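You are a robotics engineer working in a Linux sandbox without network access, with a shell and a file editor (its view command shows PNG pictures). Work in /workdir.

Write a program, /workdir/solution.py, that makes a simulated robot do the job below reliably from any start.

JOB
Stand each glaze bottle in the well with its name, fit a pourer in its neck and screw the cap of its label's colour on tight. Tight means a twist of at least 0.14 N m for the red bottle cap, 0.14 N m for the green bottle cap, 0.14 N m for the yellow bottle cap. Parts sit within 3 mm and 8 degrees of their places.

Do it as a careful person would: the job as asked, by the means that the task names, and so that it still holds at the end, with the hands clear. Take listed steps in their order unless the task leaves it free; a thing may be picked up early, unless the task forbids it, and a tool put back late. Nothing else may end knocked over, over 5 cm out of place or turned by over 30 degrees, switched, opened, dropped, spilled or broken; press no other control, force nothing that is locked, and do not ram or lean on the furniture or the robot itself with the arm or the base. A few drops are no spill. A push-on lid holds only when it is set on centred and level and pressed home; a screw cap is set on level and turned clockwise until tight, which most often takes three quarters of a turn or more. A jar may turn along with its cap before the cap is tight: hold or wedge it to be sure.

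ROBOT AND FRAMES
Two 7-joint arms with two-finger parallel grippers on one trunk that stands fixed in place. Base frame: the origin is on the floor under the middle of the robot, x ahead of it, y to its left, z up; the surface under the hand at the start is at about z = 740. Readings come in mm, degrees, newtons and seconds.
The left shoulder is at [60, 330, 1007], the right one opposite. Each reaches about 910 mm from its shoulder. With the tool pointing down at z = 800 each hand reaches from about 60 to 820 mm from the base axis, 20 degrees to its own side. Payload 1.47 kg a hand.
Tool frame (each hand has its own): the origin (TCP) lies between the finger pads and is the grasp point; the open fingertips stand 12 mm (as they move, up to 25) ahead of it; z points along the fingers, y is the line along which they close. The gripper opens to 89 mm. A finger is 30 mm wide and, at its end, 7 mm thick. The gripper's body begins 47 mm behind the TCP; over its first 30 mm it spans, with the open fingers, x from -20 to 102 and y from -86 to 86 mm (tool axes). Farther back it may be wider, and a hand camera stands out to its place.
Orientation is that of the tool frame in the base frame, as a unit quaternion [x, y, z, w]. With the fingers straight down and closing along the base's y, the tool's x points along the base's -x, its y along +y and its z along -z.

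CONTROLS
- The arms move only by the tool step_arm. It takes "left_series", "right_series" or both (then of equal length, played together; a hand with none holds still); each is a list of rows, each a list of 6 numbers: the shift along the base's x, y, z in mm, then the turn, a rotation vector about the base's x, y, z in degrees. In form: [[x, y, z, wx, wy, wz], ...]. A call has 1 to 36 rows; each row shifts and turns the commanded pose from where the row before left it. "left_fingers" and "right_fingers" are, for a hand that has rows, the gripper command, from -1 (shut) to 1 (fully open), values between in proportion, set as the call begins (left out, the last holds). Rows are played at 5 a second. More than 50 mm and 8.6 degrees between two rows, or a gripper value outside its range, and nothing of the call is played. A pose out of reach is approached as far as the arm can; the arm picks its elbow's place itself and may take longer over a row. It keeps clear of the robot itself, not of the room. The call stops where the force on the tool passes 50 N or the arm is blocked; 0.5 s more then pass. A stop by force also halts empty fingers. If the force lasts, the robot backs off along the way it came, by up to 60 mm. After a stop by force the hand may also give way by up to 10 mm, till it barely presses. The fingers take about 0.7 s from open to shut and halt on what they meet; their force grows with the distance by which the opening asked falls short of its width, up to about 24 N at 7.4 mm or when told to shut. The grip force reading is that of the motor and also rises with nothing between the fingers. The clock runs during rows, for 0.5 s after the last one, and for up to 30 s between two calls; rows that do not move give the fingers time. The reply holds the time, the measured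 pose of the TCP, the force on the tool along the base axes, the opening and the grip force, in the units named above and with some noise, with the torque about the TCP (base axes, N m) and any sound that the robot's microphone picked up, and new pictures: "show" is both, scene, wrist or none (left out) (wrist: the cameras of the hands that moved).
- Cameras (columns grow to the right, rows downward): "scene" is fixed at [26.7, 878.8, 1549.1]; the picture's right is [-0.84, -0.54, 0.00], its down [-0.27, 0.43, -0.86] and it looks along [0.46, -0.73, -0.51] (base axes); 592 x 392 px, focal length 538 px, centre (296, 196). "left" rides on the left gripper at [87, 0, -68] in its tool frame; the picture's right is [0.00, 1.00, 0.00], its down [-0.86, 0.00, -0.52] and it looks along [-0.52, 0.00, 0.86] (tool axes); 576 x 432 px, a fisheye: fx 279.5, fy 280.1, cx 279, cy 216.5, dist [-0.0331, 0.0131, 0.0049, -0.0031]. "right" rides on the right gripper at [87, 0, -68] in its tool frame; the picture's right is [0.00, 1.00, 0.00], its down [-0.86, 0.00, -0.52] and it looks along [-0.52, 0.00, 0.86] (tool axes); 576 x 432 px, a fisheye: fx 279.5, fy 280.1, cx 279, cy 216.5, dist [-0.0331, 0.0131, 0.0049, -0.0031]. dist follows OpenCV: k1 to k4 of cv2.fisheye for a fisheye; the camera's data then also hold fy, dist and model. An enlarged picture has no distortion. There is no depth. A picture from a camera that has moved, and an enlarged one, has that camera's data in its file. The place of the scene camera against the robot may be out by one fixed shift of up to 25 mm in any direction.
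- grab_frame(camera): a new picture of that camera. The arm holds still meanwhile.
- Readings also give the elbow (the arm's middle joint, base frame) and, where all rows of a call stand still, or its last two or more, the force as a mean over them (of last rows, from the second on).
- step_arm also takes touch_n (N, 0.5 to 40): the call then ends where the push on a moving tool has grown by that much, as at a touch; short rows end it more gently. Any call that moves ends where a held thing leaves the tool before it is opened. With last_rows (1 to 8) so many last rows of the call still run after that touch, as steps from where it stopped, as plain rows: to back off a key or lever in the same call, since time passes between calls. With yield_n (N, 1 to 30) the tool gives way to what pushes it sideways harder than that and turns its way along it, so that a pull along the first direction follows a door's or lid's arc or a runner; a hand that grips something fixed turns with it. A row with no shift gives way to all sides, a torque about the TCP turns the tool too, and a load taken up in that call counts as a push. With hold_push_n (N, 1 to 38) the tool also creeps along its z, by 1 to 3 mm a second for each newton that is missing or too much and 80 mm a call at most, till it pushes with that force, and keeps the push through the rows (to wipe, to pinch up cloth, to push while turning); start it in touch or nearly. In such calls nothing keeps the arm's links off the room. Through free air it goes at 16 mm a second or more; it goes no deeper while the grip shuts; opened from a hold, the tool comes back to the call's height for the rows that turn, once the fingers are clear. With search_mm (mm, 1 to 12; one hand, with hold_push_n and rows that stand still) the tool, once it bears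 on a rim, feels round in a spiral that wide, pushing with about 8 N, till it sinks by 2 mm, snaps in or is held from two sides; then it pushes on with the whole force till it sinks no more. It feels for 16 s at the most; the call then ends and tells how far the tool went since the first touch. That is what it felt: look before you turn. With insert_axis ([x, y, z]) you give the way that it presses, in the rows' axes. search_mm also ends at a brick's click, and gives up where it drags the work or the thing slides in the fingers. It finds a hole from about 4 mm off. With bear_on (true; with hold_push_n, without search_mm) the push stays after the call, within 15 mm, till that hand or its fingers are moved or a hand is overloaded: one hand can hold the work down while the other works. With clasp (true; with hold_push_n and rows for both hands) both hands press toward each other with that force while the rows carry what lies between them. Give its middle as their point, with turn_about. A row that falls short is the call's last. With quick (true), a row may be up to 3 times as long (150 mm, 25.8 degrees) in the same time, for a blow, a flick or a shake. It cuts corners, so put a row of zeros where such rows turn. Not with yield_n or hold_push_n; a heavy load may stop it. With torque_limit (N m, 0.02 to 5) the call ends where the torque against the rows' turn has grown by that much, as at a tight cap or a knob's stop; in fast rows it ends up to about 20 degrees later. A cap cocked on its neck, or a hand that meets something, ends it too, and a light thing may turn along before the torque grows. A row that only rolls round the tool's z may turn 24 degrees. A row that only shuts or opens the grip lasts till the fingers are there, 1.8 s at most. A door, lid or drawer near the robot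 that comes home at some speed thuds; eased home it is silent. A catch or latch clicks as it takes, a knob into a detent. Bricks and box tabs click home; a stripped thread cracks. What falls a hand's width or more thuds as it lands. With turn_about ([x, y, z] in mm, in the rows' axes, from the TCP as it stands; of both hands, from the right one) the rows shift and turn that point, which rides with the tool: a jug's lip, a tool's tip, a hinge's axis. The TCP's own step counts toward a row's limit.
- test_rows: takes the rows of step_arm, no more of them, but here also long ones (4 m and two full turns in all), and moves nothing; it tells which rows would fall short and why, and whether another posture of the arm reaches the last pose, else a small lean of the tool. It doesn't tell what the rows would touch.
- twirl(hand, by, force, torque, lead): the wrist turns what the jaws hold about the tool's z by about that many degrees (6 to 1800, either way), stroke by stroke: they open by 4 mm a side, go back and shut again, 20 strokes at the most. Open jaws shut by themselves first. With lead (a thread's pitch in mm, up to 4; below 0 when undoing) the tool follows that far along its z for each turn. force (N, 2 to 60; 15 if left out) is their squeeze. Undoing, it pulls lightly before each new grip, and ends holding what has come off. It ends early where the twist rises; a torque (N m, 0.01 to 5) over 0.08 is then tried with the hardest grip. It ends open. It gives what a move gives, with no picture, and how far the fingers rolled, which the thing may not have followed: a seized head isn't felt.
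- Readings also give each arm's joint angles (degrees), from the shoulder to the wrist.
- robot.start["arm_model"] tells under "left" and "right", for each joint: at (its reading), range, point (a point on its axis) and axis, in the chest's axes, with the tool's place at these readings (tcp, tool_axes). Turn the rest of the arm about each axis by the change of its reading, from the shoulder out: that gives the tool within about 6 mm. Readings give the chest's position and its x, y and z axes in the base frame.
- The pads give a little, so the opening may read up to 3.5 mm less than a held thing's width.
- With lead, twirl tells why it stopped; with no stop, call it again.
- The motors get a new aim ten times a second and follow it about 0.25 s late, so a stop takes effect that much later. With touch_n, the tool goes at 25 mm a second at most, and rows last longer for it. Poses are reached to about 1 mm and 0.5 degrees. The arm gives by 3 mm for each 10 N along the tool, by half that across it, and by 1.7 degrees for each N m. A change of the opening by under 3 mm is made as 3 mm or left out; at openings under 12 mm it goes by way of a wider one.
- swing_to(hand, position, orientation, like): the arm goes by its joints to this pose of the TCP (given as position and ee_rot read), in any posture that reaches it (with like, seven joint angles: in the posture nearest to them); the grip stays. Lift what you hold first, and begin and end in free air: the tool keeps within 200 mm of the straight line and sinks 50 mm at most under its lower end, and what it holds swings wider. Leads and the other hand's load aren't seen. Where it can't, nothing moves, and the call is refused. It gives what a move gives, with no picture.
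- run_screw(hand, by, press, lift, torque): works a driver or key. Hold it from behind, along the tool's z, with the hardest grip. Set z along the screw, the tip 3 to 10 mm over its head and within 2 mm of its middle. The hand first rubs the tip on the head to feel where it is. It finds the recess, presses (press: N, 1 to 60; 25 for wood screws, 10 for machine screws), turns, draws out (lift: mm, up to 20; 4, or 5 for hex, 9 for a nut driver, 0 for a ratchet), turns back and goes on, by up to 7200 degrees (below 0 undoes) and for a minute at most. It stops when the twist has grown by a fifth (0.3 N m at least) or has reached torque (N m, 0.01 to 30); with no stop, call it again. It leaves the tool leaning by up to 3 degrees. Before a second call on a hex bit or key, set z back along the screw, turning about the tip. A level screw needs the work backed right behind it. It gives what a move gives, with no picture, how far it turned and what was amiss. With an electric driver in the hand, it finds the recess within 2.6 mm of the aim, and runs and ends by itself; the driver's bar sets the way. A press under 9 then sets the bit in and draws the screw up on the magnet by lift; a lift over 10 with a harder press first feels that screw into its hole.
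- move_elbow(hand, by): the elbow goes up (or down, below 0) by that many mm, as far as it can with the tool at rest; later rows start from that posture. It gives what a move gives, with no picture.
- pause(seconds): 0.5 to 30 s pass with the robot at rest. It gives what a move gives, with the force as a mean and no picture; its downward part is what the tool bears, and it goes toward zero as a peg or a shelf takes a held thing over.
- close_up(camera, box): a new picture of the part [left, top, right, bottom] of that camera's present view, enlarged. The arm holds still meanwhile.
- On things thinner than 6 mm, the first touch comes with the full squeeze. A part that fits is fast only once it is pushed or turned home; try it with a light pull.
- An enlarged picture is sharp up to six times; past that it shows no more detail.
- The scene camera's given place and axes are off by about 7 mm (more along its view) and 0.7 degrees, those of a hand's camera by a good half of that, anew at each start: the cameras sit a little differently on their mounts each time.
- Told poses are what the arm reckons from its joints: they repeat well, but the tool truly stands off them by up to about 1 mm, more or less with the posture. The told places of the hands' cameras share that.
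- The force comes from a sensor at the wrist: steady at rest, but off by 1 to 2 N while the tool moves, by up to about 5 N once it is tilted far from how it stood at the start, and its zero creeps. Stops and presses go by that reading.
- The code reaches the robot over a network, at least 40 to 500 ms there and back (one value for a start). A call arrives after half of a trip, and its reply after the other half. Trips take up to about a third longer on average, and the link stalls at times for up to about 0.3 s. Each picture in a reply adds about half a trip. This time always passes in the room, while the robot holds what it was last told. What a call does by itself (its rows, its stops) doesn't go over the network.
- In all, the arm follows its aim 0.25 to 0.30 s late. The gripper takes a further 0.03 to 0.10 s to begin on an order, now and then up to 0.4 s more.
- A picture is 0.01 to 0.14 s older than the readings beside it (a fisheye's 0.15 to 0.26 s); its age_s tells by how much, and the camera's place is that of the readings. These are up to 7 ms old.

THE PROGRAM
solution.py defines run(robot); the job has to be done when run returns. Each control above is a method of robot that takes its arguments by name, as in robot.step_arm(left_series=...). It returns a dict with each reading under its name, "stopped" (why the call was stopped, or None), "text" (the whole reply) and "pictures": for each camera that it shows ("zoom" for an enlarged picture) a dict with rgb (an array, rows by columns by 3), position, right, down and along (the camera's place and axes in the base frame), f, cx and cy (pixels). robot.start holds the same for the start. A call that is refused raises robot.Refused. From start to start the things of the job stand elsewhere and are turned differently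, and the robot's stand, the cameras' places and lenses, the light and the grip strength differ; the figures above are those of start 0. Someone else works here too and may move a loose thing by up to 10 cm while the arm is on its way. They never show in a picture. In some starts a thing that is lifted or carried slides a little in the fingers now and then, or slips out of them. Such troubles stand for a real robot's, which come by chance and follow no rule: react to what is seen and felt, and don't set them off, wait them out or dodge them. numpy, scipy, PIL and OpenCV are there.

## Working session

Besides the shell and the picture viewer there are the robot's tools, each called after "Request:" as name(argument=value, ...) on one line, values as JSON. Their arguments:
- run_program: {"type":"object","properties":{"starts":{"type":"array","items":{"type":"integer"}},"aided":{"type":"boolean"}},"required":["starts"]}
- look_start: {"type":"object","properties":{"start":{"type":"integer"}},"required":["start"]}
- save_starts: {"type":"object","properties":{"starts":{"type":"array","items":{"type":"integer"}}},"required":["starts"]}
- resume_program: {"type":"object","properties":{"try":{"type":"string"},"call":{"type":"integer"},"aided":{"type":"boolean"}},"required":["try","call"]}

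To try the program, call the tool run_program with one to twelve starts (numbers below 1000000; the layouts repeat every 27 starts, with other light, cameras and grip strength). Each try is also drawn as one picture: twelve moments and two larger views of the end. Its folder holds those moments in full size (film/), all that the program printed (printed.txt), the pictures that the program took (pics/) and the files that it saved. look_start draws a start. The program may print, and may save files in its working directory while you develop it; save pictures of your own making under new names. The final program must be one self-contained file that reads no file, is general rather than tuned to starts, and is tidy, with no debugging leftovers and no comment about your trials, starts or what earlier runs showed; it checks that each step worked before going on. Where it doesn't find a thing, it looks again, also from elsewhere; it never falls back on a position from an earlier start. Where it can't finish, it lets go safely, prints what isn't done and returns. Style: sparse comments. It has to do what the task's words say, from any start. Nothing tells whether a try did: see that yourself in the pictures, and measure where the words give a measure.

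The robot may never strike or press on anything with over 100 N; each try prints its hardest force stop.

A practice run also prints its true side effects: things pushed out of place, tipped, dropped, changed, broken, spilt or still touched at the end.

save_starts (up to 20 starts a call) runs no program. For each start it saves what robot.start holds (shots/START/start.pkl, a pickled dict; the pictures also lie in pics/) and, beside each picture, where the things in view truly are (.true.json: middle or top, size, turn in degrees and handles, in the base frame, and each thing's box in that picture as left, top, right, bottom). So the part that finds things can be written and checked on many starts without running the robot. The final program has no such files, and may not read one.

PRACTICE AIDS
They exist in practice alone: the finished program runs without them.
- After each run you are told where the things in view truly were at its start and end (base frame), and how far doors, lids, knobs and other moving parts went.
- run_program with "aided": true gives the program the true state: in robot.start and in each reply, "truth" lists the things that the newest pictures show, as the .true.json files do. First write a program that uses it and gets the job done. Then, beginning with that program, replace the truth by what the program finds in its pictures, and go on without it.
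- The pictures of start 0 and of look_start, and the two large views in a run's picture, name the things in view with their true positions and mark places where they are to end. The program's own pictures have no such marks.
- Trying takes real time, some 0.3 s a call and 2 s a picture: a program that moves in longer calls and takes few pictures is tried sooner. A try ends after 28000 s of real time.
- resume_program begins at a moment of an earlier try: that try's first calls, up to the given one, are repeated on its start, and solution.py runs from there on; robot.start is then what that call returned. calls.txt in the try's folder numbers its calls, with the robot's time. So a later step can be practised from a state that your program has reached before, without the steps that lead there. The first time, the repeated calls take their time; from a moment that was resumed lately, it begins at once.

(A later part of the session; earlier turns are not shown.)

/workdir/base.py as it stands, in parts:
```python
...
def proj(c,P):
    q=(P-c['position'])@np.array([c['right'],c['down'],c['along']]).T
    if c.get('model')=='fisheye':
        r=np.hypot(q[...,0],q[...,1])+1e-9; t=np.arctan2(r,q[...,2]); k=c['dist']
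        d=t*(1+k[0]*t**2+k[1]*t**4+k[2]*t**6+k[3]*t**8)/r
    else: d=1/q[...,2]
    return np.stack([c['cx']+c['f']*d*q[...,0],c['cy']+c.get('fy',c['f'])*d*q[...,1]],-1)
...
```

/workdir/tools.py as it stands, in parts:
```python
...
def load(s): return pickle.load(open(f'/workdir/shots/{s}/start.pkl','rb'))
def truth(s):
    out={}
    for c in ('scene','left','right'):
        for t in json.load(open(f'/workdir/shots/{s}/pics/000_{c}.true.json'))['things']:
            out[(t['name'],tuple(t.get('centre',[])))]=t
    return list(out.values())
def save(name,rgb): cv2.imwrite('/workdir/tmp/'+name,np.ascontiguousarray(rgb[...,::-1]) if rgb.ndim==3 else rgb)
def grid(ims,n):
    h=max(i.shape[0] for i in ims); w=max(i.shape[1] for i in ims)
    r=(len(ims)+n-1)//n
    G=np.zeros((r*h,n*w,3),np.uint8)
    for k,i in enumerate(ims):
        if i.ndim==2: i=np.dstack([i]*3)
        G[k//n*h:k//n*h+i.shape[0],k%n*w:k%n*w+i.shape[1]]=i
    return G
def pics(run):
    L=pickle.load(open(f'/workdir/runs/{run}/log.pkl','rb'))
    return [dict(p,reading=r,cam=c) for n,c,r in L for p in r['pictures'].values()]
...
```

View /workdir/tmp/a.png

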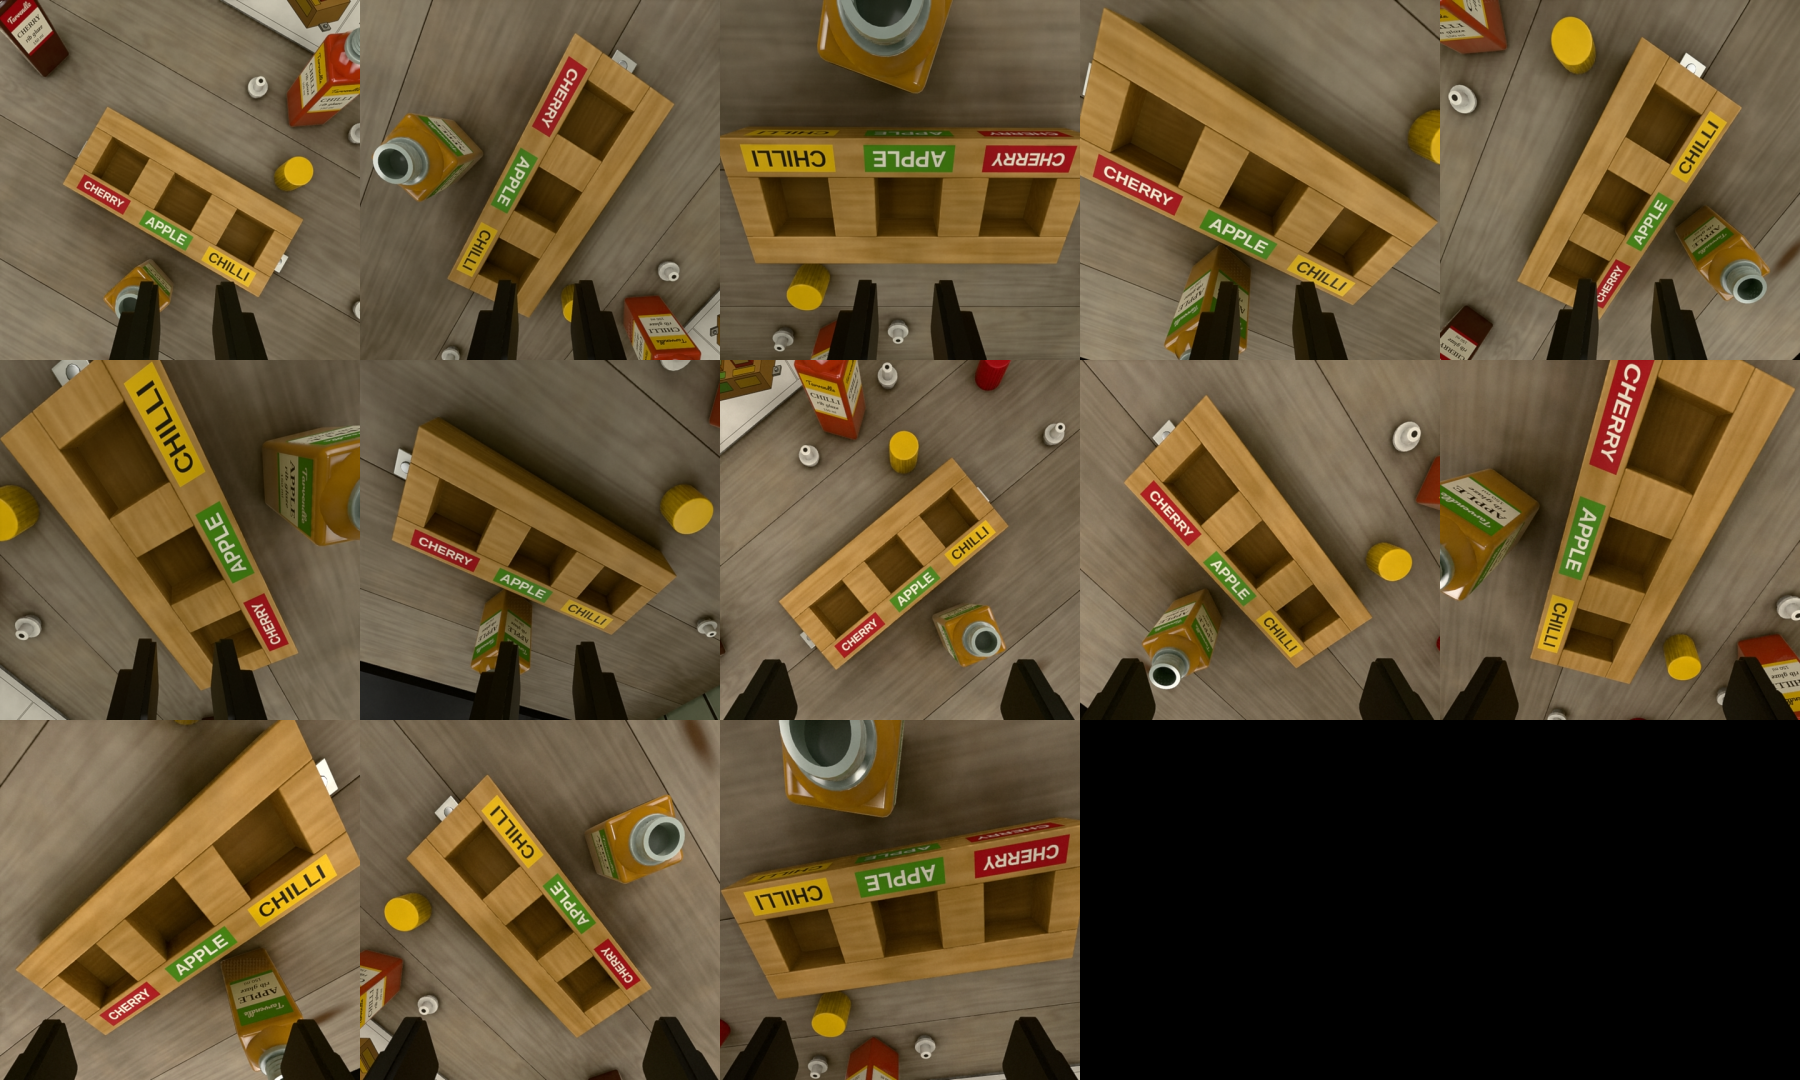

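```bash
cd /workdir; mkdir -p src; cat > src/10_geometry.py <<'E'
"""Stand the glaze bottles in their wells, fit the pourers and screw the caps on."""
import itertools
from dataclasses import dataclass, field

import cv2
import numpy as np
from scipy import ndimage
from scipy.spatial.transform import Rotation

# Lengths in mm, angles in degrees; a pose is a 4 x 4 matrix in the base frame.
TABLE = 740.0
UP = np.array([0.0, 0.0, 1.0])
COLOURS = ("red", "green", "yellow")
FLAVOUR = {"red": "cherry", "green": "apple", "yellow": "chilli"}
RACK_HALF, RACK_HEIGHT = (50.0, 125.0), 50.0
WELL_HALF, WELL_DEPTH, WELL_PLACES = 23.6, 40.0, (80.0, 0.0, -80.0)


# ---------------------------------------------------------------- geometry

def pose(position=(0, 0, 0), rotation=np.eye(3)):
    matrix = np.eye(4)
    matrix[:3, :3], matrix[:3, 3] = rotation, position
    return matrix


def turn(x=0.0, y=0.0, z=0.0):
    return Rotation.from_rotvec([x, y, z], degrees=True).as_matrix()


def rotvec(rotation):
    return Rotation.from_matrix(rotation).as_rotvec(degrees=True)


def nudge(step):
    return pose(step[:3], turn(*step[3:]))


def shifted(matrix, by):
    return pose(by) @ matrix


def place(matrix, points):
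    return np.asarray(points) @ matrix[:3, :3].T + matrix[:3, 3]


def local(matrix, points):
    return (np.asarray(points) - matrix[:3, 3]) @ matrix[:3, :3]


def length(vectors):
    return np.linalg.norm(vectors, axis=-1)


def unit(vectors):
    return vectors / (length(vectors)[..., None] + 1e-12)


def wrap(angle, period=360.0):
    return (angle + period / 2) % period - period / 2


def bearing(vector):
    return np.degrees(np.arctan2(vector[..., 1], vector[..., 0]))


def lean(matrix):
    return np.degrees(np.arccos(np.clip(matrix[2, 2], -1, 1)))


def pointing(heading, tilt=0.0):
    """Fingers down, camera toward the heading, fingertips then swung that way by the tilt."""
    return turn(z=heading) @ turn(x=180) @ turn(y=tilt)


@dataclass
class Solid:
    """A prism on its frame's z axis: a rectangle of half sizes x, y, widened by a radius."""
    frame: np.ndarray
    x: float
    y: float
    radius: float
    bottom: float
    top: float

    def distance(self, points):
        p = local(self.frame, points)
        side = self._outside(np.abs(p[..., 0]) - self.x, np.abs(p[..., 1]) - self.y) - self.radius
        return self._outside(side, np.maximum(self.bottom - p[..., 2], p[..., 2] - self.top))

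    @staticmethod
    def _outside(a, b):
        return np.hypot(np.maximum(a, 0), np.maximum(b, 0)) + np.minimum(np.maximum(a, b), 0)


def distance(solids, points):
    nearest = np.full(np.shape(points)[:-1], 1e3)
    for solid in solids:
        nearest = np.minimum(nearest, solid.distance(points))
    return nearest


def balls(xs, ys, zs, radius):
    return [(*centre, radius) for centre in itertools.product(xs, ys, zs)]


def fingertip(width):
    """How far the fingertips stand ahead of the TCP at this opening."""
    return np.sqrt(55.0 ** 2 - (width / 2 - 9) ** 2) - 30.0


def hand_balls(width):
    """The gripper and wrist as balls (x, y, z, radius) in the tool frame."""
    a, tip = width / 2, fingertip(width)
    both = np.array([-1.0, 1.0])
    return np.array(
        balls((-12, -6, 0, 6, 12), both * (a + 3.5), tip - np.array([3.5, 10, 19, 29, 39]), 3.7)
        + balls((-4, 4), both * (a + 9), tip - np.array([15, 25, 35]), 6)
        + balls((-8, 8), both * (a + 11), [tip - 47], 8)
        + balls((-7, 7), both * (a + 20), [tip - 55], 8)
        + balls((-7, 7), both * (a + 29), [tip - 63], 8)
        + balls([0], both * (48 + 0.36 * width), [-41 - 0.32 * width], 9)
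        + balls([0], both * (48 + 0.2 * width), [-58 - 0.25 * width], 9)
        + balls((-8, 15), (-37, -12, 12, 37), [-65], 17)
        + balls((-10, 13), (-32, -11, 11, 32), [-90], 22)
        + balls((-13, 13), (-27, 0, 27), (-115, -140), 25)
        + balls([-47], (-9, 9), (-95, -113), 16)
        + balls([0], both * 46, [-170], 12)
        + [(90, 0, -86, 22), (60, 0, -110, 12), (0, 0, -172, 42), (0, 0, -205, 44), (0, 0, -245, 44)])


class Linkage:
    """Kinematics and rough shape of one arm."""

    def __init__(self, start, name):
        model = start["arm_model"][name]
        chest = pose(start["chest position"], np.transpose(start["chest axes"]))
        self.rest = np.array(model["at"])
        self.limits = np.array(model["range"]) + (6, -6)
        self.points = place(chest, model["point"])
        self.axes = unit(np.array(model["axis"]) @ chest[:3, :3].T)
        self.tool = chest @ pose(model["tcp"], turn(*rotvec(np.transpose(model["tool_axes"]))))
        self.shoulder = self.points[0]
        self.sense = np.sign(self.axes[0, 2])

    def chain(self, joints):
        """Points and axes of all joints, and the tool pose, for rows of joint angles."""
        frame = np.tile(np.eye(4), (len(joints), 1, 1))
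        points, axes = [], []
        for point, axis, angle in zip(self.points, self.axes, (joints - self.rest).T):
            points.append(frame[:, :3, :3] @ point + frame[:, :3, 3])
            axes.append(frame[:, :3, :3] @ axis)
            step = np.tile(np.eye(4), (len(joints), 1, 1))
            step[:, :3, :3] = Rotation.from_rotvec(np.outer(angle, axis), degrees=True).as_matrix()
            step[:, :3, 3] = point - step[:, :3, :3] @ point
            frame = frame @ step
        return np.stack(points, 1), np.stack(axes, 1), frame @ self.tool

    def solve(self, goals, swivel=0.0):
        """Elbow-up joint angles for the tool poses, and which of them are reached."""
        goals = np.asarray(goals)
        azimuth = bearing(goals[:, :3, 3] - 200 * goals[:, :3, 2] - self.shoulder)
        joints = np.tile([0.0, 15.0, swivel, 105.0, 0.0, 55.0, 0.0], (len(goals), 1))
        joints[:, 0] = self.sense * azimuth - 0.7 * swivel
        joints[:, 6] = self.sense * wrap(azimuth - bearing(goals[:, :3, 1]) - 90)
        for count in range(30):
            points, axes, tool = self.chain(joints)
            miss = np.c_[(goals - tool)[:, :3, 3] / 5,
                         rotvec(goals[:, :3, :3] @ tool[:, :3, :3].transpose(0, 2, 1))]
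            sweep = np.cross(axes, tool[:, None, :3, 3] - points) * np.pi / 180 / 5
            jacobian = np.concatenate([sweep, axes], 2)
            pull = np.array([0, 0, 1, 0, 0.1, 0, 0]) * 0.05 * 0.7 ** count
            normal = jacobian @ jacobian.transpose(0, 2, 1) + np.diag(pull + 0.004)
            drive = (jacobian @ miss[..., None])[..., 0] + pull * (np.eye(7)[2] * swivel - joints)
            step = np.linalg.solve(normal, drive[..., None])[..., 0]
            step *= 25 / np.maximum(np.abs(step).max(1, keepdims=True), 25)
            joints = np.clip(joints + step, *self.limits.T)
        stretch = length(points[:, 4] - self.shoulder)
        return joints, (length(miss) < 0.2) & (stretch < 642) & (stretch > 230)

    def shape(self, joints, hand):
        """Centres of the arm's and the hand's balls for rows of joint angles, and their radii."""
        points, axes, tool = self.chain(joints)
        shoulder, elbow, wrist = points[:, 0], points[:, 3], points[:, 4]
        forearm = axes[:, 4] * np.sum((elbow - wrist) * axes[:, 4], 1, keepdims=True)
        inner, outer, flank = self.sense * axes[:, 1], -self.sense * axes[:, 3], self.sense * axes[:, 5]
        arm = [(shoulder + 80 * inner, 54), (elbow, 54), (elbow + 60 * outer, 54),
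               (0.3 * elbow + 0.7 * wrist + 0.5 * forearm + 55 * outer, 48),
               (wrist + 0.62 * forearm + 20 * outer, 48), (wrist + 0.45 * forearm, 45),
               (wrist + 0.3 * forearm, 45), (wrist + 0.15 * forearm, 45), (wrist, 48),
               (wrist + 55 * flank, 45)]
        held = hand[:, :3] @ tool[:, :3, :3].transpose(0, 2, 1) + tool[:, None, :3, 3]
        centres = np.concatenate([np.stack([centre for centre, _ in arm], 1), held], 1)
        return centres, np.r_[[radius for _, radius in arm], hand[:, 3]]
E
cat > t3.py <<'E'
from tools import *
exec(open('src/10_geometry.py').read())
out=[]
def draw(c,r,st,hs,sc=1):
    im=cv2.resize(c['rgb'],None,fx=sc,fy=sc)
    for h in hs:
        L=Linkage(st,h); C,R=L.shape(np.array([r[h+'_joint angles']]),hand_balls(89))
        for p,q in zip(C[0],R):
            if q<15: continue
            d=(p-c['position'])@c['along']
            if d<100: continue
            if c.get('model'): d=length(p-c['position'])
            u=proj(c,p[None])[0]*sc; cv2.circle(im,tuple(int(x) for x in u),int(q*c['f']/d*sc),(255,0,0),1)
    return im
for s in (1,3,13,6,10):
    d=load(s); out.append(draw(d['pictures']['scene'],d,d,('left','right')))
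P=pics('005_start0'); out.append(draw(P[2],P[2]['reading'],load(0),['right']))
save('a.png',grid(out,3))
L=Linkage(load(0),'right')
import time; t=time.time()
G=[pose([916,-290,770],pointing(3,t)) for t in (30,40,45,50)]+[pose([500,-250,770],pointing(h,t)) for h,t in ((10,45),(10,35),(40,40),(90,-20),(170,0))]
q,ok=L.solve(G); print(q.round(),ok,time.time()-t)
q,ok=L.solve(G,30); print(q.round(),ok)
E
python3 t3.py
```

```text
[[   3.   90.    0.   14.    0.   45.   -0.]
 [   3.   84.    0.   31.    0.   25.   -1.]
 [   3.   80.    0.   43.    1.   13.   -1.]
 [   2.   79.    0.   48.    1.    3.   -1.]
 [  11.   28.   -0.  159.    0.  -52.    0.]
 [  11.   19.   -0.  157.    1.  -32.   -0.]
 [   8.   13.   -0.  142.  117.   23. -145.]
 [  18.   20.   -1.  127.  -28.   42.  -50.]
 [  10.   16.   -0.  134.   -0.   30. -160.]] [False False  True  True  True  True  True  True  True] 0.011472940444946289
[[   1.   91.   14.   12.  -15.   46.    1.]
 [  -4.   87.   26.   27.  -35.   29.   10.]
 [  -7.   83.   24.   39.  -42.   17.   19.]
 [  -8.   82.   21.   42.  -50.    9.   28.]
 [ -16.   32.   29.  158.   12.  -54.  -19.]
 [ -14.   22.   28.  157.   19.  -33.  -19.]
 [ -21.   16.   29.  141.  119.   17. -152.]
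 [ -10.   23.   28.  126.  -41.   48.  -41.]
 [ -20.   19.   29.  133.  -17.   31. -147.]] [False False False  True  True  True  True  True  True]
```

View /workdir/tmp/a.png

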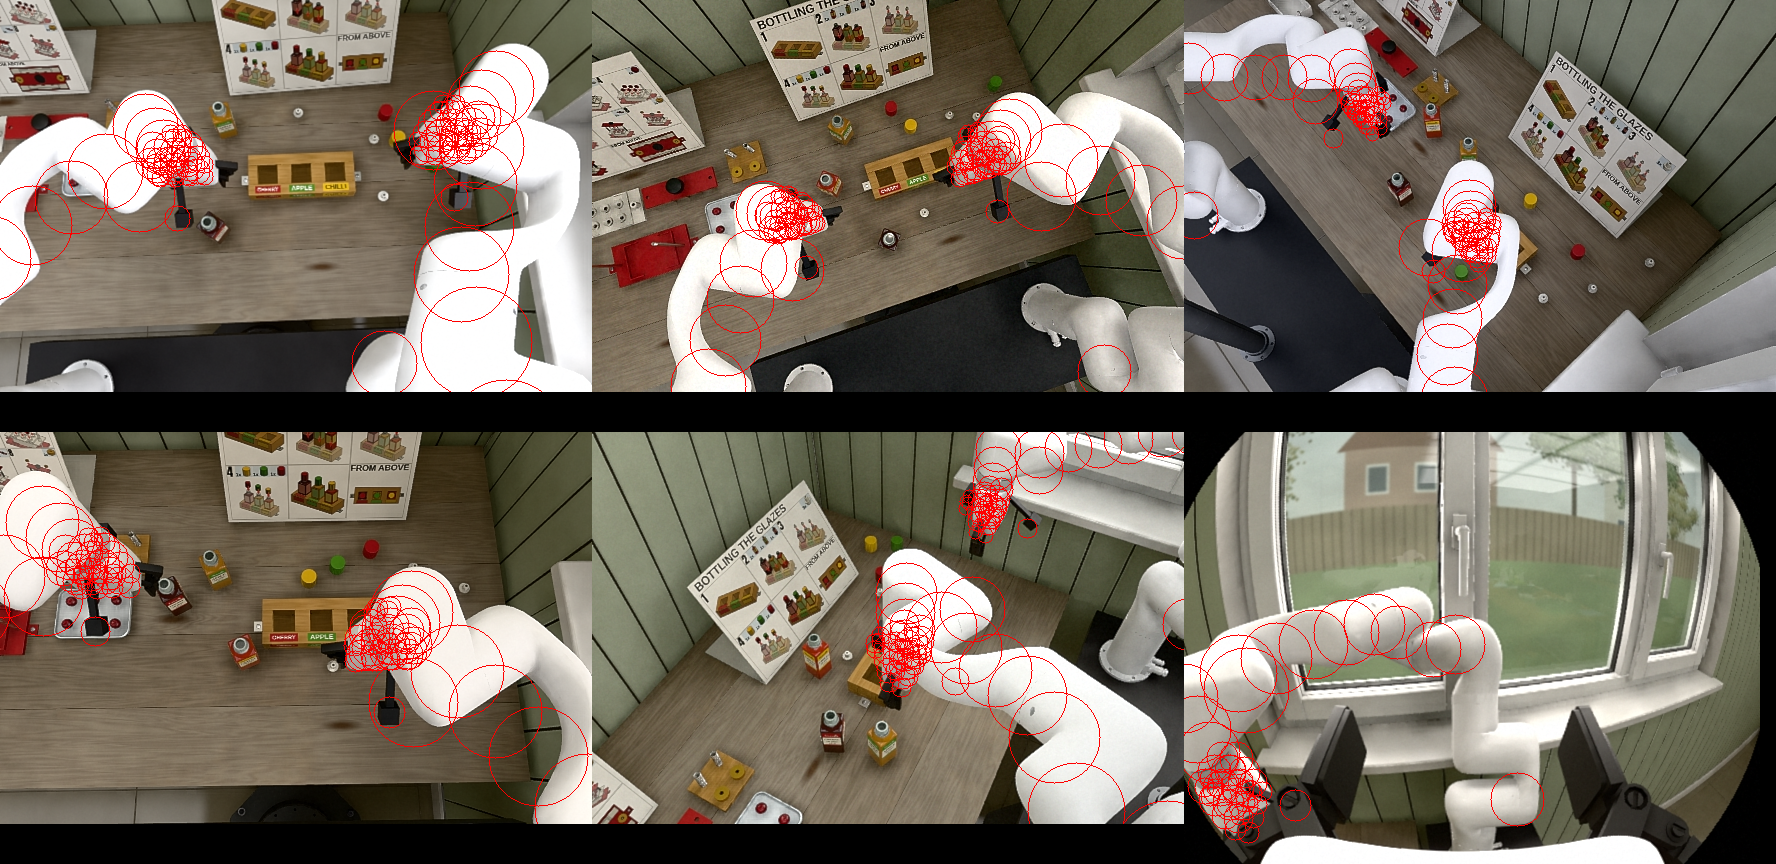

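```bash
cd /workdir; python3 - <<'E'
s=open('src/10_geometry.py').read()
a=s.index("        arm = [(shoulder"); b=s.index("        held = hand")
s=s[:a]+'''        arm = [(shoulder + 80 * inner, 54), (elbow, 54), (elbow + 65 * outer, 50),
               (wrist + 0.92 * forearm + 10 * outer, 56), (wrist + 0.76 * forearm, 48),
               (wrist + 0.6 * forearm, 46), (wrist + 0.45 * forearm - 20 * flank, 44),
               (wrist + 0.3 * forearm - 60 * flank, 40), (wrist + 0.15 * forearm - 75 * flank, 42),
               (wrist - 72 * flank, 48), (wrist, 48), (wrist + 45 * flank, 48)]
'''+s[b:]
s=s.replace("        + [(90, 0, -86, 22), (60, 0, -110, 12), (0, 0, -172, 42), (0, 0, -205, 44), (0, 0, -245, 44)])","        + balls([0], [0], (-172, -205, -245, -280), 44)\n        + [(90, 0, -86, 22), (60, 0, -110, 12)])")
open('src/10_geometry.py','w').write(s)
s=open('t3.py').read().replace("q<15","q<30").replace("(1,3,13,6,10)","(1,3,13,6,18)")
open('t3.py','w').write(s[:s.index("L=Linkage(load(0)")])
E
python3 t3.py
```

```text
(no output)
```

View /workdir/tmp/a.png

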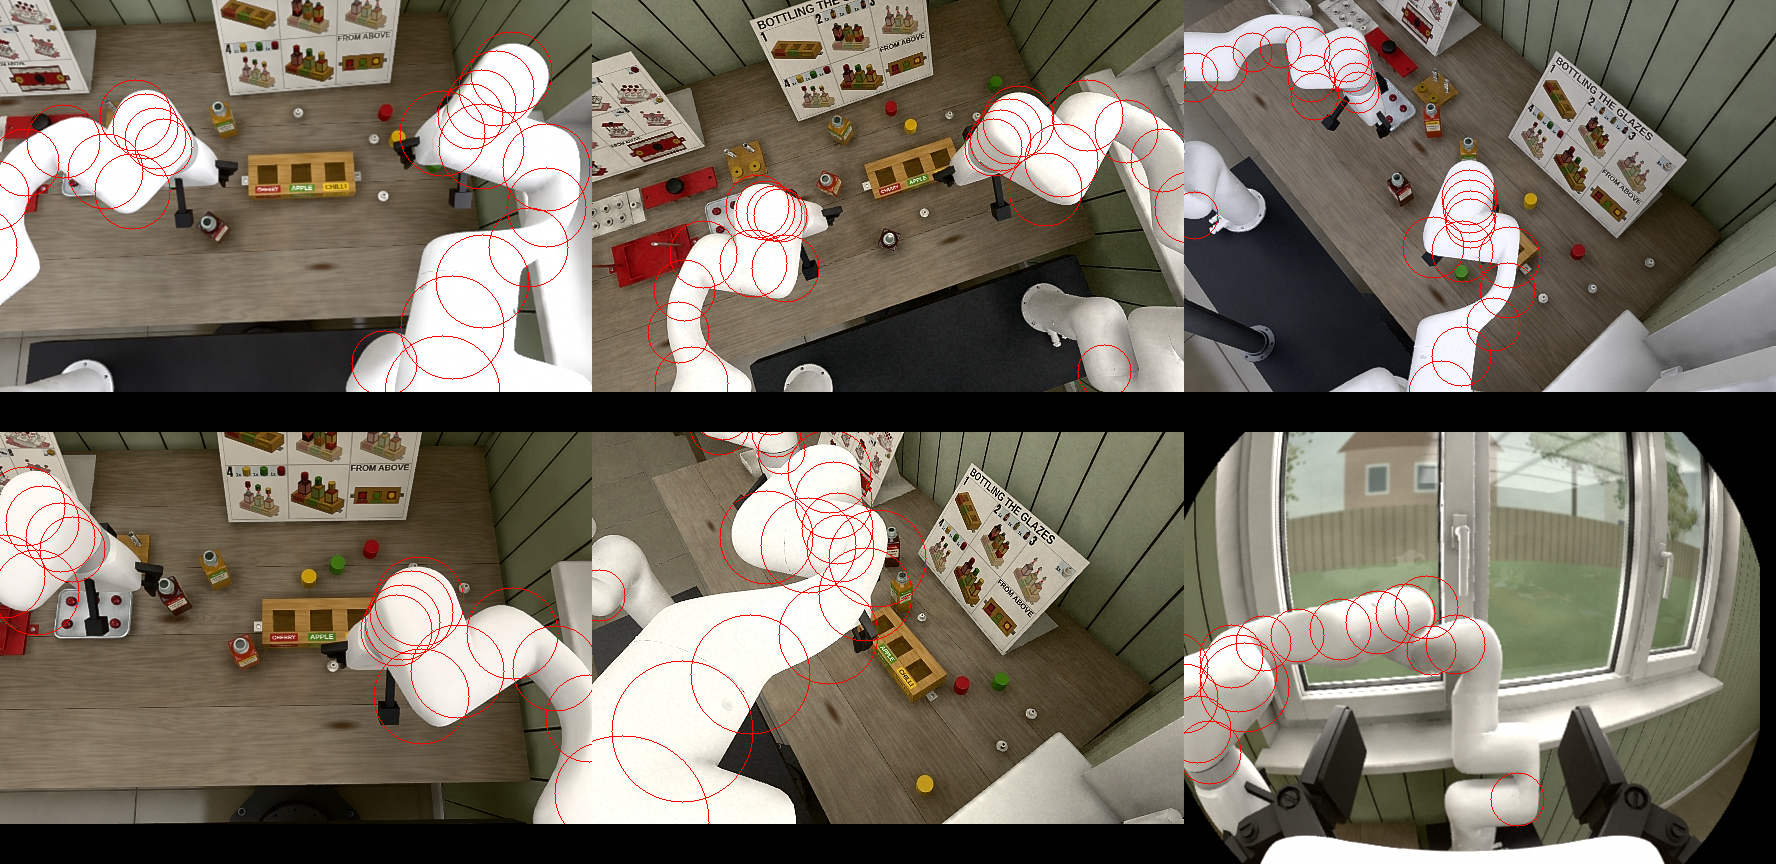

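```bash
cd /workdir; cat > src/20_view.py <<'E'


# ---------------------------------------------------------------- pictures

# An edge's cue: the mix of red, green and blue that is higher on its inner side.
BRIGHT = np.array([1.0, 1.0, 1.0]) / 3
WARM = np.array([0.6, 0.3, -1.0])
HUE = {"red": np.array([0.8, -1.0, 0.0]), "green": np.array([-1.0, 1.0, -0.1]),
       "yellow": np.array([0.4, 0.5, -1.0])}


class View:
    """A hand camera's picture; its place is the tool's pose times the camera's mount."""

    def __init__(self, picture, tool, mount, width=89.0):
        self.rgb = cv2.GaussianBlur(picture["rgb"].astype(np.float32), (0, 0), 0.6)
        self.focal = np.array([picture["f"], picture.get("fy", picture["f"])])
        self.centre = np.array([picture["cx"], picture["cy"]]) - 0.5
        self.lens = picture["dist"] if picture.get("model") == "fisheye" else None
        self.tool, self.frame, self.width = tool, tool @ mount, width

    @property
    def eye(self):
        return self.frame[:3, 3]

    def pixels(self, seen):
        if self.lens is None:
            return self.centre + self.focal * seen[..., :2] / np.maximum(seen[..., 2:], 1.0)
        angle = np.arctan2(length(seen[..., :2]), seen[..., 2])
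        radius = angle * np.polyval(np.r_[self.lens[::-1], 1], np.minimum(angle, 1.3) ** 2)
        return self.centre + self.focal * unit(seen[..., :2]) * radius[..., None]

    def colours_at(self, pixels):
        flat = pixels.reshape(-1, pixels.shape[-2], 2).astype(np.float32)
        colours = cv2.remap(self.rgb, flat, None, cv2.INTER_LINEAR, borderMode=cv2.BORDER_REPLICATE)
        return colours.reshape(*pixels.shape[:-1], 3)

    def colours(self, points):
        return self.colours_at(self.pixels(local(self.frame, points)))

    def shows(self, points):
        """Which points lie in the picture and are not behind the gripper."""
        seen = local(self.frame, points)
        pixels = self.pixels(seen)
        inside = np.all((pixels > 2) & (pixels < np.array(self.rgb.shape[1::-1]) - 3), -1)
        inside &= unit(seen)[..., 2] > 0.52
        eye, far = local(self.tool, self.eye), local(self.tool, points)
        tip, a = fingertip(self.width), self.width / 2
        for x in (15.5, 0.0, -15.5):
            share = (x - eye[0]) / np.minimum(far[..., 0] - eye[0], -1e-6)
            crossing = eye + share[..., None] * (far - eye)
            y, z = np.abs(crossing[..., 1]), crossing[..., 2]
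            finger = (y > a - 0.5) & (y < a + 10 + 0.6 * (tip - z)) & (z < tip + 1.5)
            inside &= ~((share < 1) & (finger | (z < -44)))
        return inside


def tint(colours):
    """Log brightness, red over green and green over blue."""
    r, g, b = np.moveaxis(np.log(np.asarray(colours) + 4.0), -1, 0)
    return np.stack([(r + g) / 2, r - g, g - b], -1)


def mesh(low, high, step, z):
    x, y = np.meshgrid(np.arange(low[0], high[0], step), np.arange(low[1], high[1], step), indexing="ij")
    return np.dstack([x, y, np.full_like(x, z)])


def camera_pose(picture):
    axes = np.c_[picture["right"], picture["down"], picture["along"]]
    return pose(picture["position"], turn(*rotvec(axes)))


def tool_pose(reading, name):
    return pose(reading[name + "_position"], Rotation.from_quat(reading[name + "_ee_rot"]).as_matrix())
E
cat > t4.py <<'E'
from tools import *
exec(open('src/10_geometry.py').read()+open('src/20_view.py').read())
np.set_printoptions(precision=2,suppress=True,linewidth=150)
S={}
for s in range(40):
    d=load(s)
    for h in ('left','right'):
        p=d['pictures'][h]; T=tool_pose(d,h); v=View(p,T,np.linalg.inv(T)@camera_pose(p))
        G=mesh((250,-400),(750,250),8.,740); t0=np.median(tint(v.colours(G))[v.shows(G)],0); S.setdefault('table',[]).append(t0)
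        for t in truth(s):
            n=t['name'].split()[0]; c=np.array(t['centre'])
            if n in COLOURS: P=[c[0],c[1],775]+np.array([[0,0,0],[5,0,0],[0,5,0],[-5,0,0],[0,-5,0]])
            elif n=='white': P=np.array([[c[0]+9*np.cos(a),c[1]+9*np.sin(a),751] for a in np.arange(0,6.28,.5)])
            elif n in FLAVOUR.values(): P=np.array([[c[0]+19*np.cos(a),c[1]+19*np.sin(a),842] for a in np.arange(0,6.28,.3)])
            else: continue
            if v.shows(P).all() and length((c-v.eye)[:2])<300: S.setdefault(n,[]).append(np.median(tint(v.colours(P)),0)-t0)
        if h=='right':
            P=mesh((400,-790),(700,-700),8.,740); m=v.shows(P)
            if m.any(): S.setdefault('wall',[]).append(np.median(tint(v.colours(P))[m],0)-t0)
            P=mesh((400,-480),(900,-440),8.,740); m=v.shows(P)
            if m.any(): S.setdefault('edge',[]).append(np.median(tint(v.colours(P))[m],0)-t0)
for k,v in S.items(): print(k,len(v),np.min(v,0),np.median(v,0),np.max(v,0))
E
python3 t4.py
```

```text
table 80 [4.41 0.05 0.1 ] [4.7  0.12 0.21] [4.93 0.19 0.29]
apple 16 [ 0.01 -0.09 -0.08] [0.09 0.22 0.87] [0.16 0.25 1.39]
white 46 [ 0.05 -0.11 -0.19] [ 0.31 -0.09 -0.12] [0.6  0.15 0.49]
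wall 40 [-0.39 -0.18  0.04] [-0.2  -0.15  0.07] [-0.08 -0.12  0.17]
edge 40 [-0.54  0.    0.05] [-0.39  0.02  0.12] [-0.21  0.05  0.24]
cherry 21 [-1.16 -0.02 -0.08] [-0.72  0.31 -0.01] [-0.36  0.76  0.23]
chilli 20 [-0.4   0.25 -0.08] [-0.27  0.83  0.21] [0.11 1.08 0.83]
green 17 [-0.34 -0.79  0.41] [-0.19 -0.71  1.63] [ 0.12 -0.47  2.18]
yellow 17 [0.36 0.09 1.49] [0.5  0.11 2.64] [0.6  0.13 3.03]
red 14 [-0.92  0.63 -0.54] [-0.56  1.5  -0.3 ] [ 0.11  2.01 -0.19]
```

```bash
cd /workdir; cat > src/30_fit.py <<'E'


# ---------------------------------------------------------------- fitting outlines to pictures
# An outline is an array of edge samples: point, direction along, direction outward, cue.

def edge_samples(points, along, outward, cue):
    return np.stack(np.broadcast_arrays(points, along, outward, cue), 1).astype(float)


def line(start, end, outward, cue, step=3.0):
    start, end = np.array(start, float), np.array(end, float)
    count = max(2, int(length(end - start) / step))
    shares = (np.arange(count) + 0.5) / count
    return edge_samples(start + np.outer(shares, end - start), unit(end - start), outward, cue)


def rectangle(centre, u, v, cue, step=3.0):
    centre, u, v = np.array([centre, u, v], float)
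    return np.concatenate([line(centre + a - b, centre + a + b, unit(a), cue, step)
                           for a, b in ((u, v), (-u, v), (v, u), (-v, u))])


def spokes(count):
    angles = (np.arange(count) + 0.5) * 2 * np.pi / count
    return np.c_[np.cos(angles), np.sin(angles), np.zeros(count)]


def circle(radius, z, cue, count=40):
    outward = spokes(count)
    return edge_samples(radius * outward + z * UP, np.cross(UP, outward), outward, cue)


def trace(view, frame, edges, reach):
    """Looks across each edge sample for the picture's edge, up to `reach` mm to either side."""
    seen = local(view.frame, place(frame, edges[:, 0]))
    rotation = view.frame[:3, :3].T @ frame[:3, :3]
    pixels = view.pixels(seen)
    along, outward = (unit(view.pixels(seen + 0.1 * edges[:, k] @ rotation.T) - pixels) for k in (1, 2))
    normal = along[:, ::-1] * (1, -1)
    normal *= np.where(np.sum(normal * outward, 1, keepdims=True) < 0, -1, 1)
    scale = view.focal[0] / np.median(length(seen))
    span = int(reach * scale) + 3
    steps = np.arange(-span, span + 1.0)
    probes = pixels[:, None] + steps[:, None] * normal[:, None]
    colours = sum(view.colours_at(probes + side * along[:, None]) for side in (-1.5, 0, 1.5)) / 3
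    profile = np.sum(colours * edges[:, None, 3], -1) / (colours.max(2).mean(1, keepdims=True) + 20)
    slope = -ndimage.gaussian_filter1d(profile, 1.0, order=1, mode="nearest")
    best = 1 + np.argmax((slope * (1 - 0.5 * (steps / span) ** 2))[:, 1:-1], 1)
    before, peak, after = (slope[np.arange(len(edges)), best + k] for k in (-1, 0, 1))
    offset = steps[best] + np.clip((after - before) / (4 * peak - 2 * before - 2 * after + 1e-9), -1, 1)
    return pixels + offset[:, None] * normal, normal / scale, peak > 0.02


def fit(views, outline, arrange, slack, reaches):
    """Adjusts a state till the outline lies on the pictures' edges.

    arrange(state) gives the thing's pose and may move the views; slack tells how far each
    number may be off. Returns the pose and the share of the outline that was found.
    """
    def misses(state):
        frame = arrange(state)
        return np.concatenate([np.sum((view.pixels(local(view.frame, place(frame, points))) - at) * normal, 1)
                               for view, points, at, normal, _ in traces])

    slack = np.array(slack, float)
    state = np.zeros(len(slack))
    for reach in reaches:
        frame, traces = arrange(state), []
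        for view in views:
            edges = outline(local(frame, view.eye))
            edges = edges[view.shows(place(frame, edges[:, 0]))]
            if len(edges) >= 8:
                traces.append((view, edges[:, 0], *trace(view, frame, edges, reach)))
        if not traces:
            return frame, 0.0
        found = np.concatenate([entry[-1] for entry in traces])
        miss = misses(state)
        jacobian = np.array([misses(state + 0.01 * axis) - miss for axis in np.eye(len(slack))]).T / 0.01
        step = np.zeros(len(slack))
        for spread in (1.0, 0.5, 0.3, 0.2, 0.2):
            weight = 3.0 * found / (1 + ((miss + jacobian @ step) / (spread * reach + 0.1)) ** 2) ** 2
            step = -np.linalg.solve((jacobian.T * weight) @ jacobian + np.diag(slack ** -2),
                                    jacobian.T @ (weight * miss) + state / slack ** 2)
        state = state + step
    share = np.mean(found & (np.abs(misses(state)) < 0.5 * reaches[-1]))
    return arrange(state), share


def rack_outline(eye):
    parts = [rectangle((0, 0, 0), (RACK_HALF[0], 0, 0), (0, RACK_HALF[1], 0), 0.5 * (WARM + BRIGHT), 6)]
    for y in WELL_PLACES:
        parts.append(rectangle((0, y, 0), (WELL_HALF, 0, 0), (0, WELL_HALF, 0), -BRIGHT, 4))
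    return np.concatenate(parts)


def table_tint(view):
    points = mesh(view.eye[:2] - 250, view.eye[:2] + 250, 6.0, TABLE)
    tints = tint(view.colours(points))[view.shows(points)]
    plain = (np.abs(tints[:, 1] - 0.13) < 0.11) & (np.abs(tints[:, 2] - 0.22) < 0.2) & (tints[:, 0] > 3.6)
    return np.median(tints[plain], 0) if plain.sum() > 50 else np.array([4.7, 0.12, 0.21])


def find_rack(view):
    """The pose of the middle of the rack's top, and how well it matches."""
    step = 4.0
    points = mesh((200, -700), (950, 600), step, TABLE + RACK_HEIGHT)
    light, red, yellow = np.moveaxis(tint(view.colours(points)) - table_tint(view), -1, 0)
    wood = (yellow > 0.35) & (red > 0.05) & (red < 0.55) & (light > -0.25)
    wood = np.where(view.shows(points), wood, 0.3).astype(np.float32)
    window = mesh((-160, -160), (161, 161), step, 0.0)
    best = (0.0, np.eye(4))
    for yaw in range(-30, 31, 5):
        x, y, _ = np.moveaxis(np.abs(window @ turn(z=yaw)), -1, 0)
        top = (x < RACK_HALF[0]) & (y < RACK_HALF[1])
        wells = top & (x < WELL_HALF) & (np.abs(wrap(y, WELL_PLACES[0])) < WELL_HALF)
        around = (x < RACK_HALF[0] + 20) & (y < RACK_HALF[1] + 20) & ~top
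        top &= ~wells
        kernel = top / top.sum() - 0.6 * wells / wells.sum() - 0.4 * around / around.sum()
        score = cv2.filter2D(wood, -1, kernel.astype(np.float32))
        if score.max() > best[0]:
            best = (score.max(), pose(points[np.unravel_index(score.argmax(), score.shape)], turn(z=yaw)))
    return fit([view], rack_outline, lambda state: best[1] @ nudge(state), (9, 9, 5, 0.3, 0.3, 3), (7, 4, 2.5))
E
cat > lib.py <<'E'
from tools import *
import glob
exec(''.join(open(f).read() for f in sorted(glob.glob('/workdir/src/[0-8]*.py'))))
np.set_printoptions(precision=2,suppress=True,linewidth=170)
def mkview(p,r=None,h=None,mount=None):
    r=r or p['reading']; h=h or p['cam']; T=tool_pose(r,h)
    return View(p,T,np.linalg.inv(T)@camera_pose(p) if mount is None else mount,r[h+'_width'])
def overlay(v,frame,outline,im=None,col=(0,255,255)):
    im=np.clip(v.rgb,0,255).astype(np.uint8) if im is None else im
    E=outline(local(frame,v.eye)); P=place(frame,E[:,0]); m=v.shows(P)
    for u,k in zip(v.pixels(local(v.frame,P)),m): cv2.circle(im,(int(round(u[0])),int(round(u[1]))),1,col if k else (255,0,255),-1)
    return im
E
cat > t5.py <<'E'
from lib import *
import time
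for s in range(27):
    d=load(s); o=[]
    for h in ('left','right'):
        t=time.time(); F,q=find_rack(mkview(d['pictures'][h],d,h)); o+=[F[:3,3].round(),round(bearing(F[:3,0]),1),round(q,2)]
    print(s,*o,[t['centre'][:2] for t in truth(s) if t['name'].startswith('shallow')],round(time.time()-t,2))
E
python3 t5.py
```

```text
0 [526. -66. 789.] -0.2 0.96 [525. -66. 794.] -0.2 0.96 [] 0.08
1 [ 527. -161.  780.] 0.2 0.95 [ 528. -167.  782.] -0.3 0.96 [[560.0, 340.0]] 0.07
2 [ 573. -162.  793.] 0.4 0.86 [ 576. -164.  787.] 0.2 0.97 [[610.0, 340.0]] 0.07
3 [ 520. -110.  791.] 0.2 0.96 [ 525. -118.  783.] 0.0 0.96 [[560.0, 390.0]] 0.07
4 [577. -65. 784.] -0.3 0.95 [569. -66. 785.] -0.3 0.86 [[610.0, 440.0]] 0.07
5 [ 575. -116.  794.] 0.3 0.83 [ 571. -118.  784.] -0.3 0.85 [] 0.08
6 [573. -67. 792.] -0.0 0.94 [567. -68. 787.] 0.0 0.94 [[610.0, 440.0]] 0.07
7 [577. -65. 782.] 0.1 0.88 [570. -67. 797.] 0.2 0.93 [[610.0, 440.0]] 0.07
8 [ 575. -166.  788.] 0.1 0.94 [ 577. -166.  787.] 0.1 0.93 [[610.0, 340.0]] 0.07
9 [ 578. -110.  789.] 0.3 0.87 [ 575. -120.  792.] -0.0 0.96 [] 0.07
10 [571. -64. 788.] -0.2 0.93 [579. -66. 784.] -0.4 0.95 [] 0.07
11 [ 526. -216.  789.] 0.1 0.97 [ 524. -212.  786.] -0.4 0.96 [] 0.08
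12 [572. -62. 785.] 0.2 0.96 [576. -68. 785.] -0.3 0.94 [] 0.08
13 [ 521. -161.  796.] 0.1 0.95 [ 519. -165.  797.] -0.1 0.96 [[560.0, 340.0]] 0.08
14 [ 520. -116.  782.] -0.3 0.93 [ 524. -113.  792.] 0.2 0.91 [[560.0, 390.0]] 0.07
15 [ 624. -116.  788.] -0.0 0.95 [ 618. -117.  784.] 0.3 0.79 [] 0.08
16 [573. -66. 793.] 0.1 0.87 [581. -74. 775.] -0.3 0.93 [[610.0, 440.0]] 0.07
17 [522. -64. 789.] 0.3 0.86 [521. -69. 787.] 0.1 0.96 [] 0.07
18 [522. -65. 786.] -0.1 0.96 [523. -65. 785.] 0.2 0.89 [[560.0, 440.0]] 0.07
19 [ 625. -163.  792.] 0.7 0.84 [ 628. -169.  789.] -0.3 0.88 [] 0.07
20 [573. -62. 794.] 0.1 0.86 [579. -69. 793.] -0.3 0.9 [] 0.07
21 [ 624. -120.  791.] -0.2 0.84 [ 624. -115.  783.] -0.2 0.95 [] 0.07
22 [ 671. -166.  792.] 0.6 0.71 [ 669. -173.  795.] 0.6 0.77 [] 0.07
23 [ 569. -220.  786.] 0.4 0.85 [ 569. -216.  795.] 0.0 0.96 [] 0.07
24 [566. -67. 795.] -0.8 0.91 [575. -70. 784.] -0.0 0.96 [] 0.07
25 [578. -56. 789.] 0.6 0.91 [582. -66. 783.] -0.2 0.93 [[610.0, 440.0]] 0.08
26 [574. -63. 785.] -0.1 0.96 [573. -67. 786.] -0.2 0.89 [] 0.07
```

```bash
cd /workdir; cat >> src/30_fit.py <<'E'


def find_wall(view, rack):
    """How far to the rack's right the brown table meets the green wall; None if not seen."""
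    step, band = 2.0, 20
    strip = mesh((-200, -750), (300, -200), step, -RACK_HEIGHT)
    points = place(rack, strip)
    shown = view.shows(points)
    redness = np.clip(tint(view.colours(points))[..., 1] - table_tint(view)[1], -0.2, 0.05)
    profile = (redness * shown).sum(0) / np.maximum(shown.sum(0), 1)
    rise = np.convolve(profile, np.r_[np.ones(band), -np.ones(band)] / band, "same")
    rise *= ndimage.minimum_filter1d(shown.sum(0), 2 * band, mode="constant") > 30
    return -strip[0, rise.argmax(), 1] if rise.max() > 0.06 else None
E
cat > t6.py <<'E'
from lib import *
o=[]
for s in range(40):
    d=load(s)
    v=mkview(d['pictures']['right'],d,'right'); F,q=find_rack(v); o.append(find_wall(v,F))
print(np.array(o))
E
python3 t6.py
```

```text
[420. 420. 422. 422. 420. 422. 422. 422. 420. 422. 420. 420. 418. 420. 420. 420. 422. 422. 422. 422. 420. 420. 418. 418. 422. 418. 420. 422. 420. 420. 422. 420. 420.
 420. 422. 420. 418. 420. 420. 420.]
```

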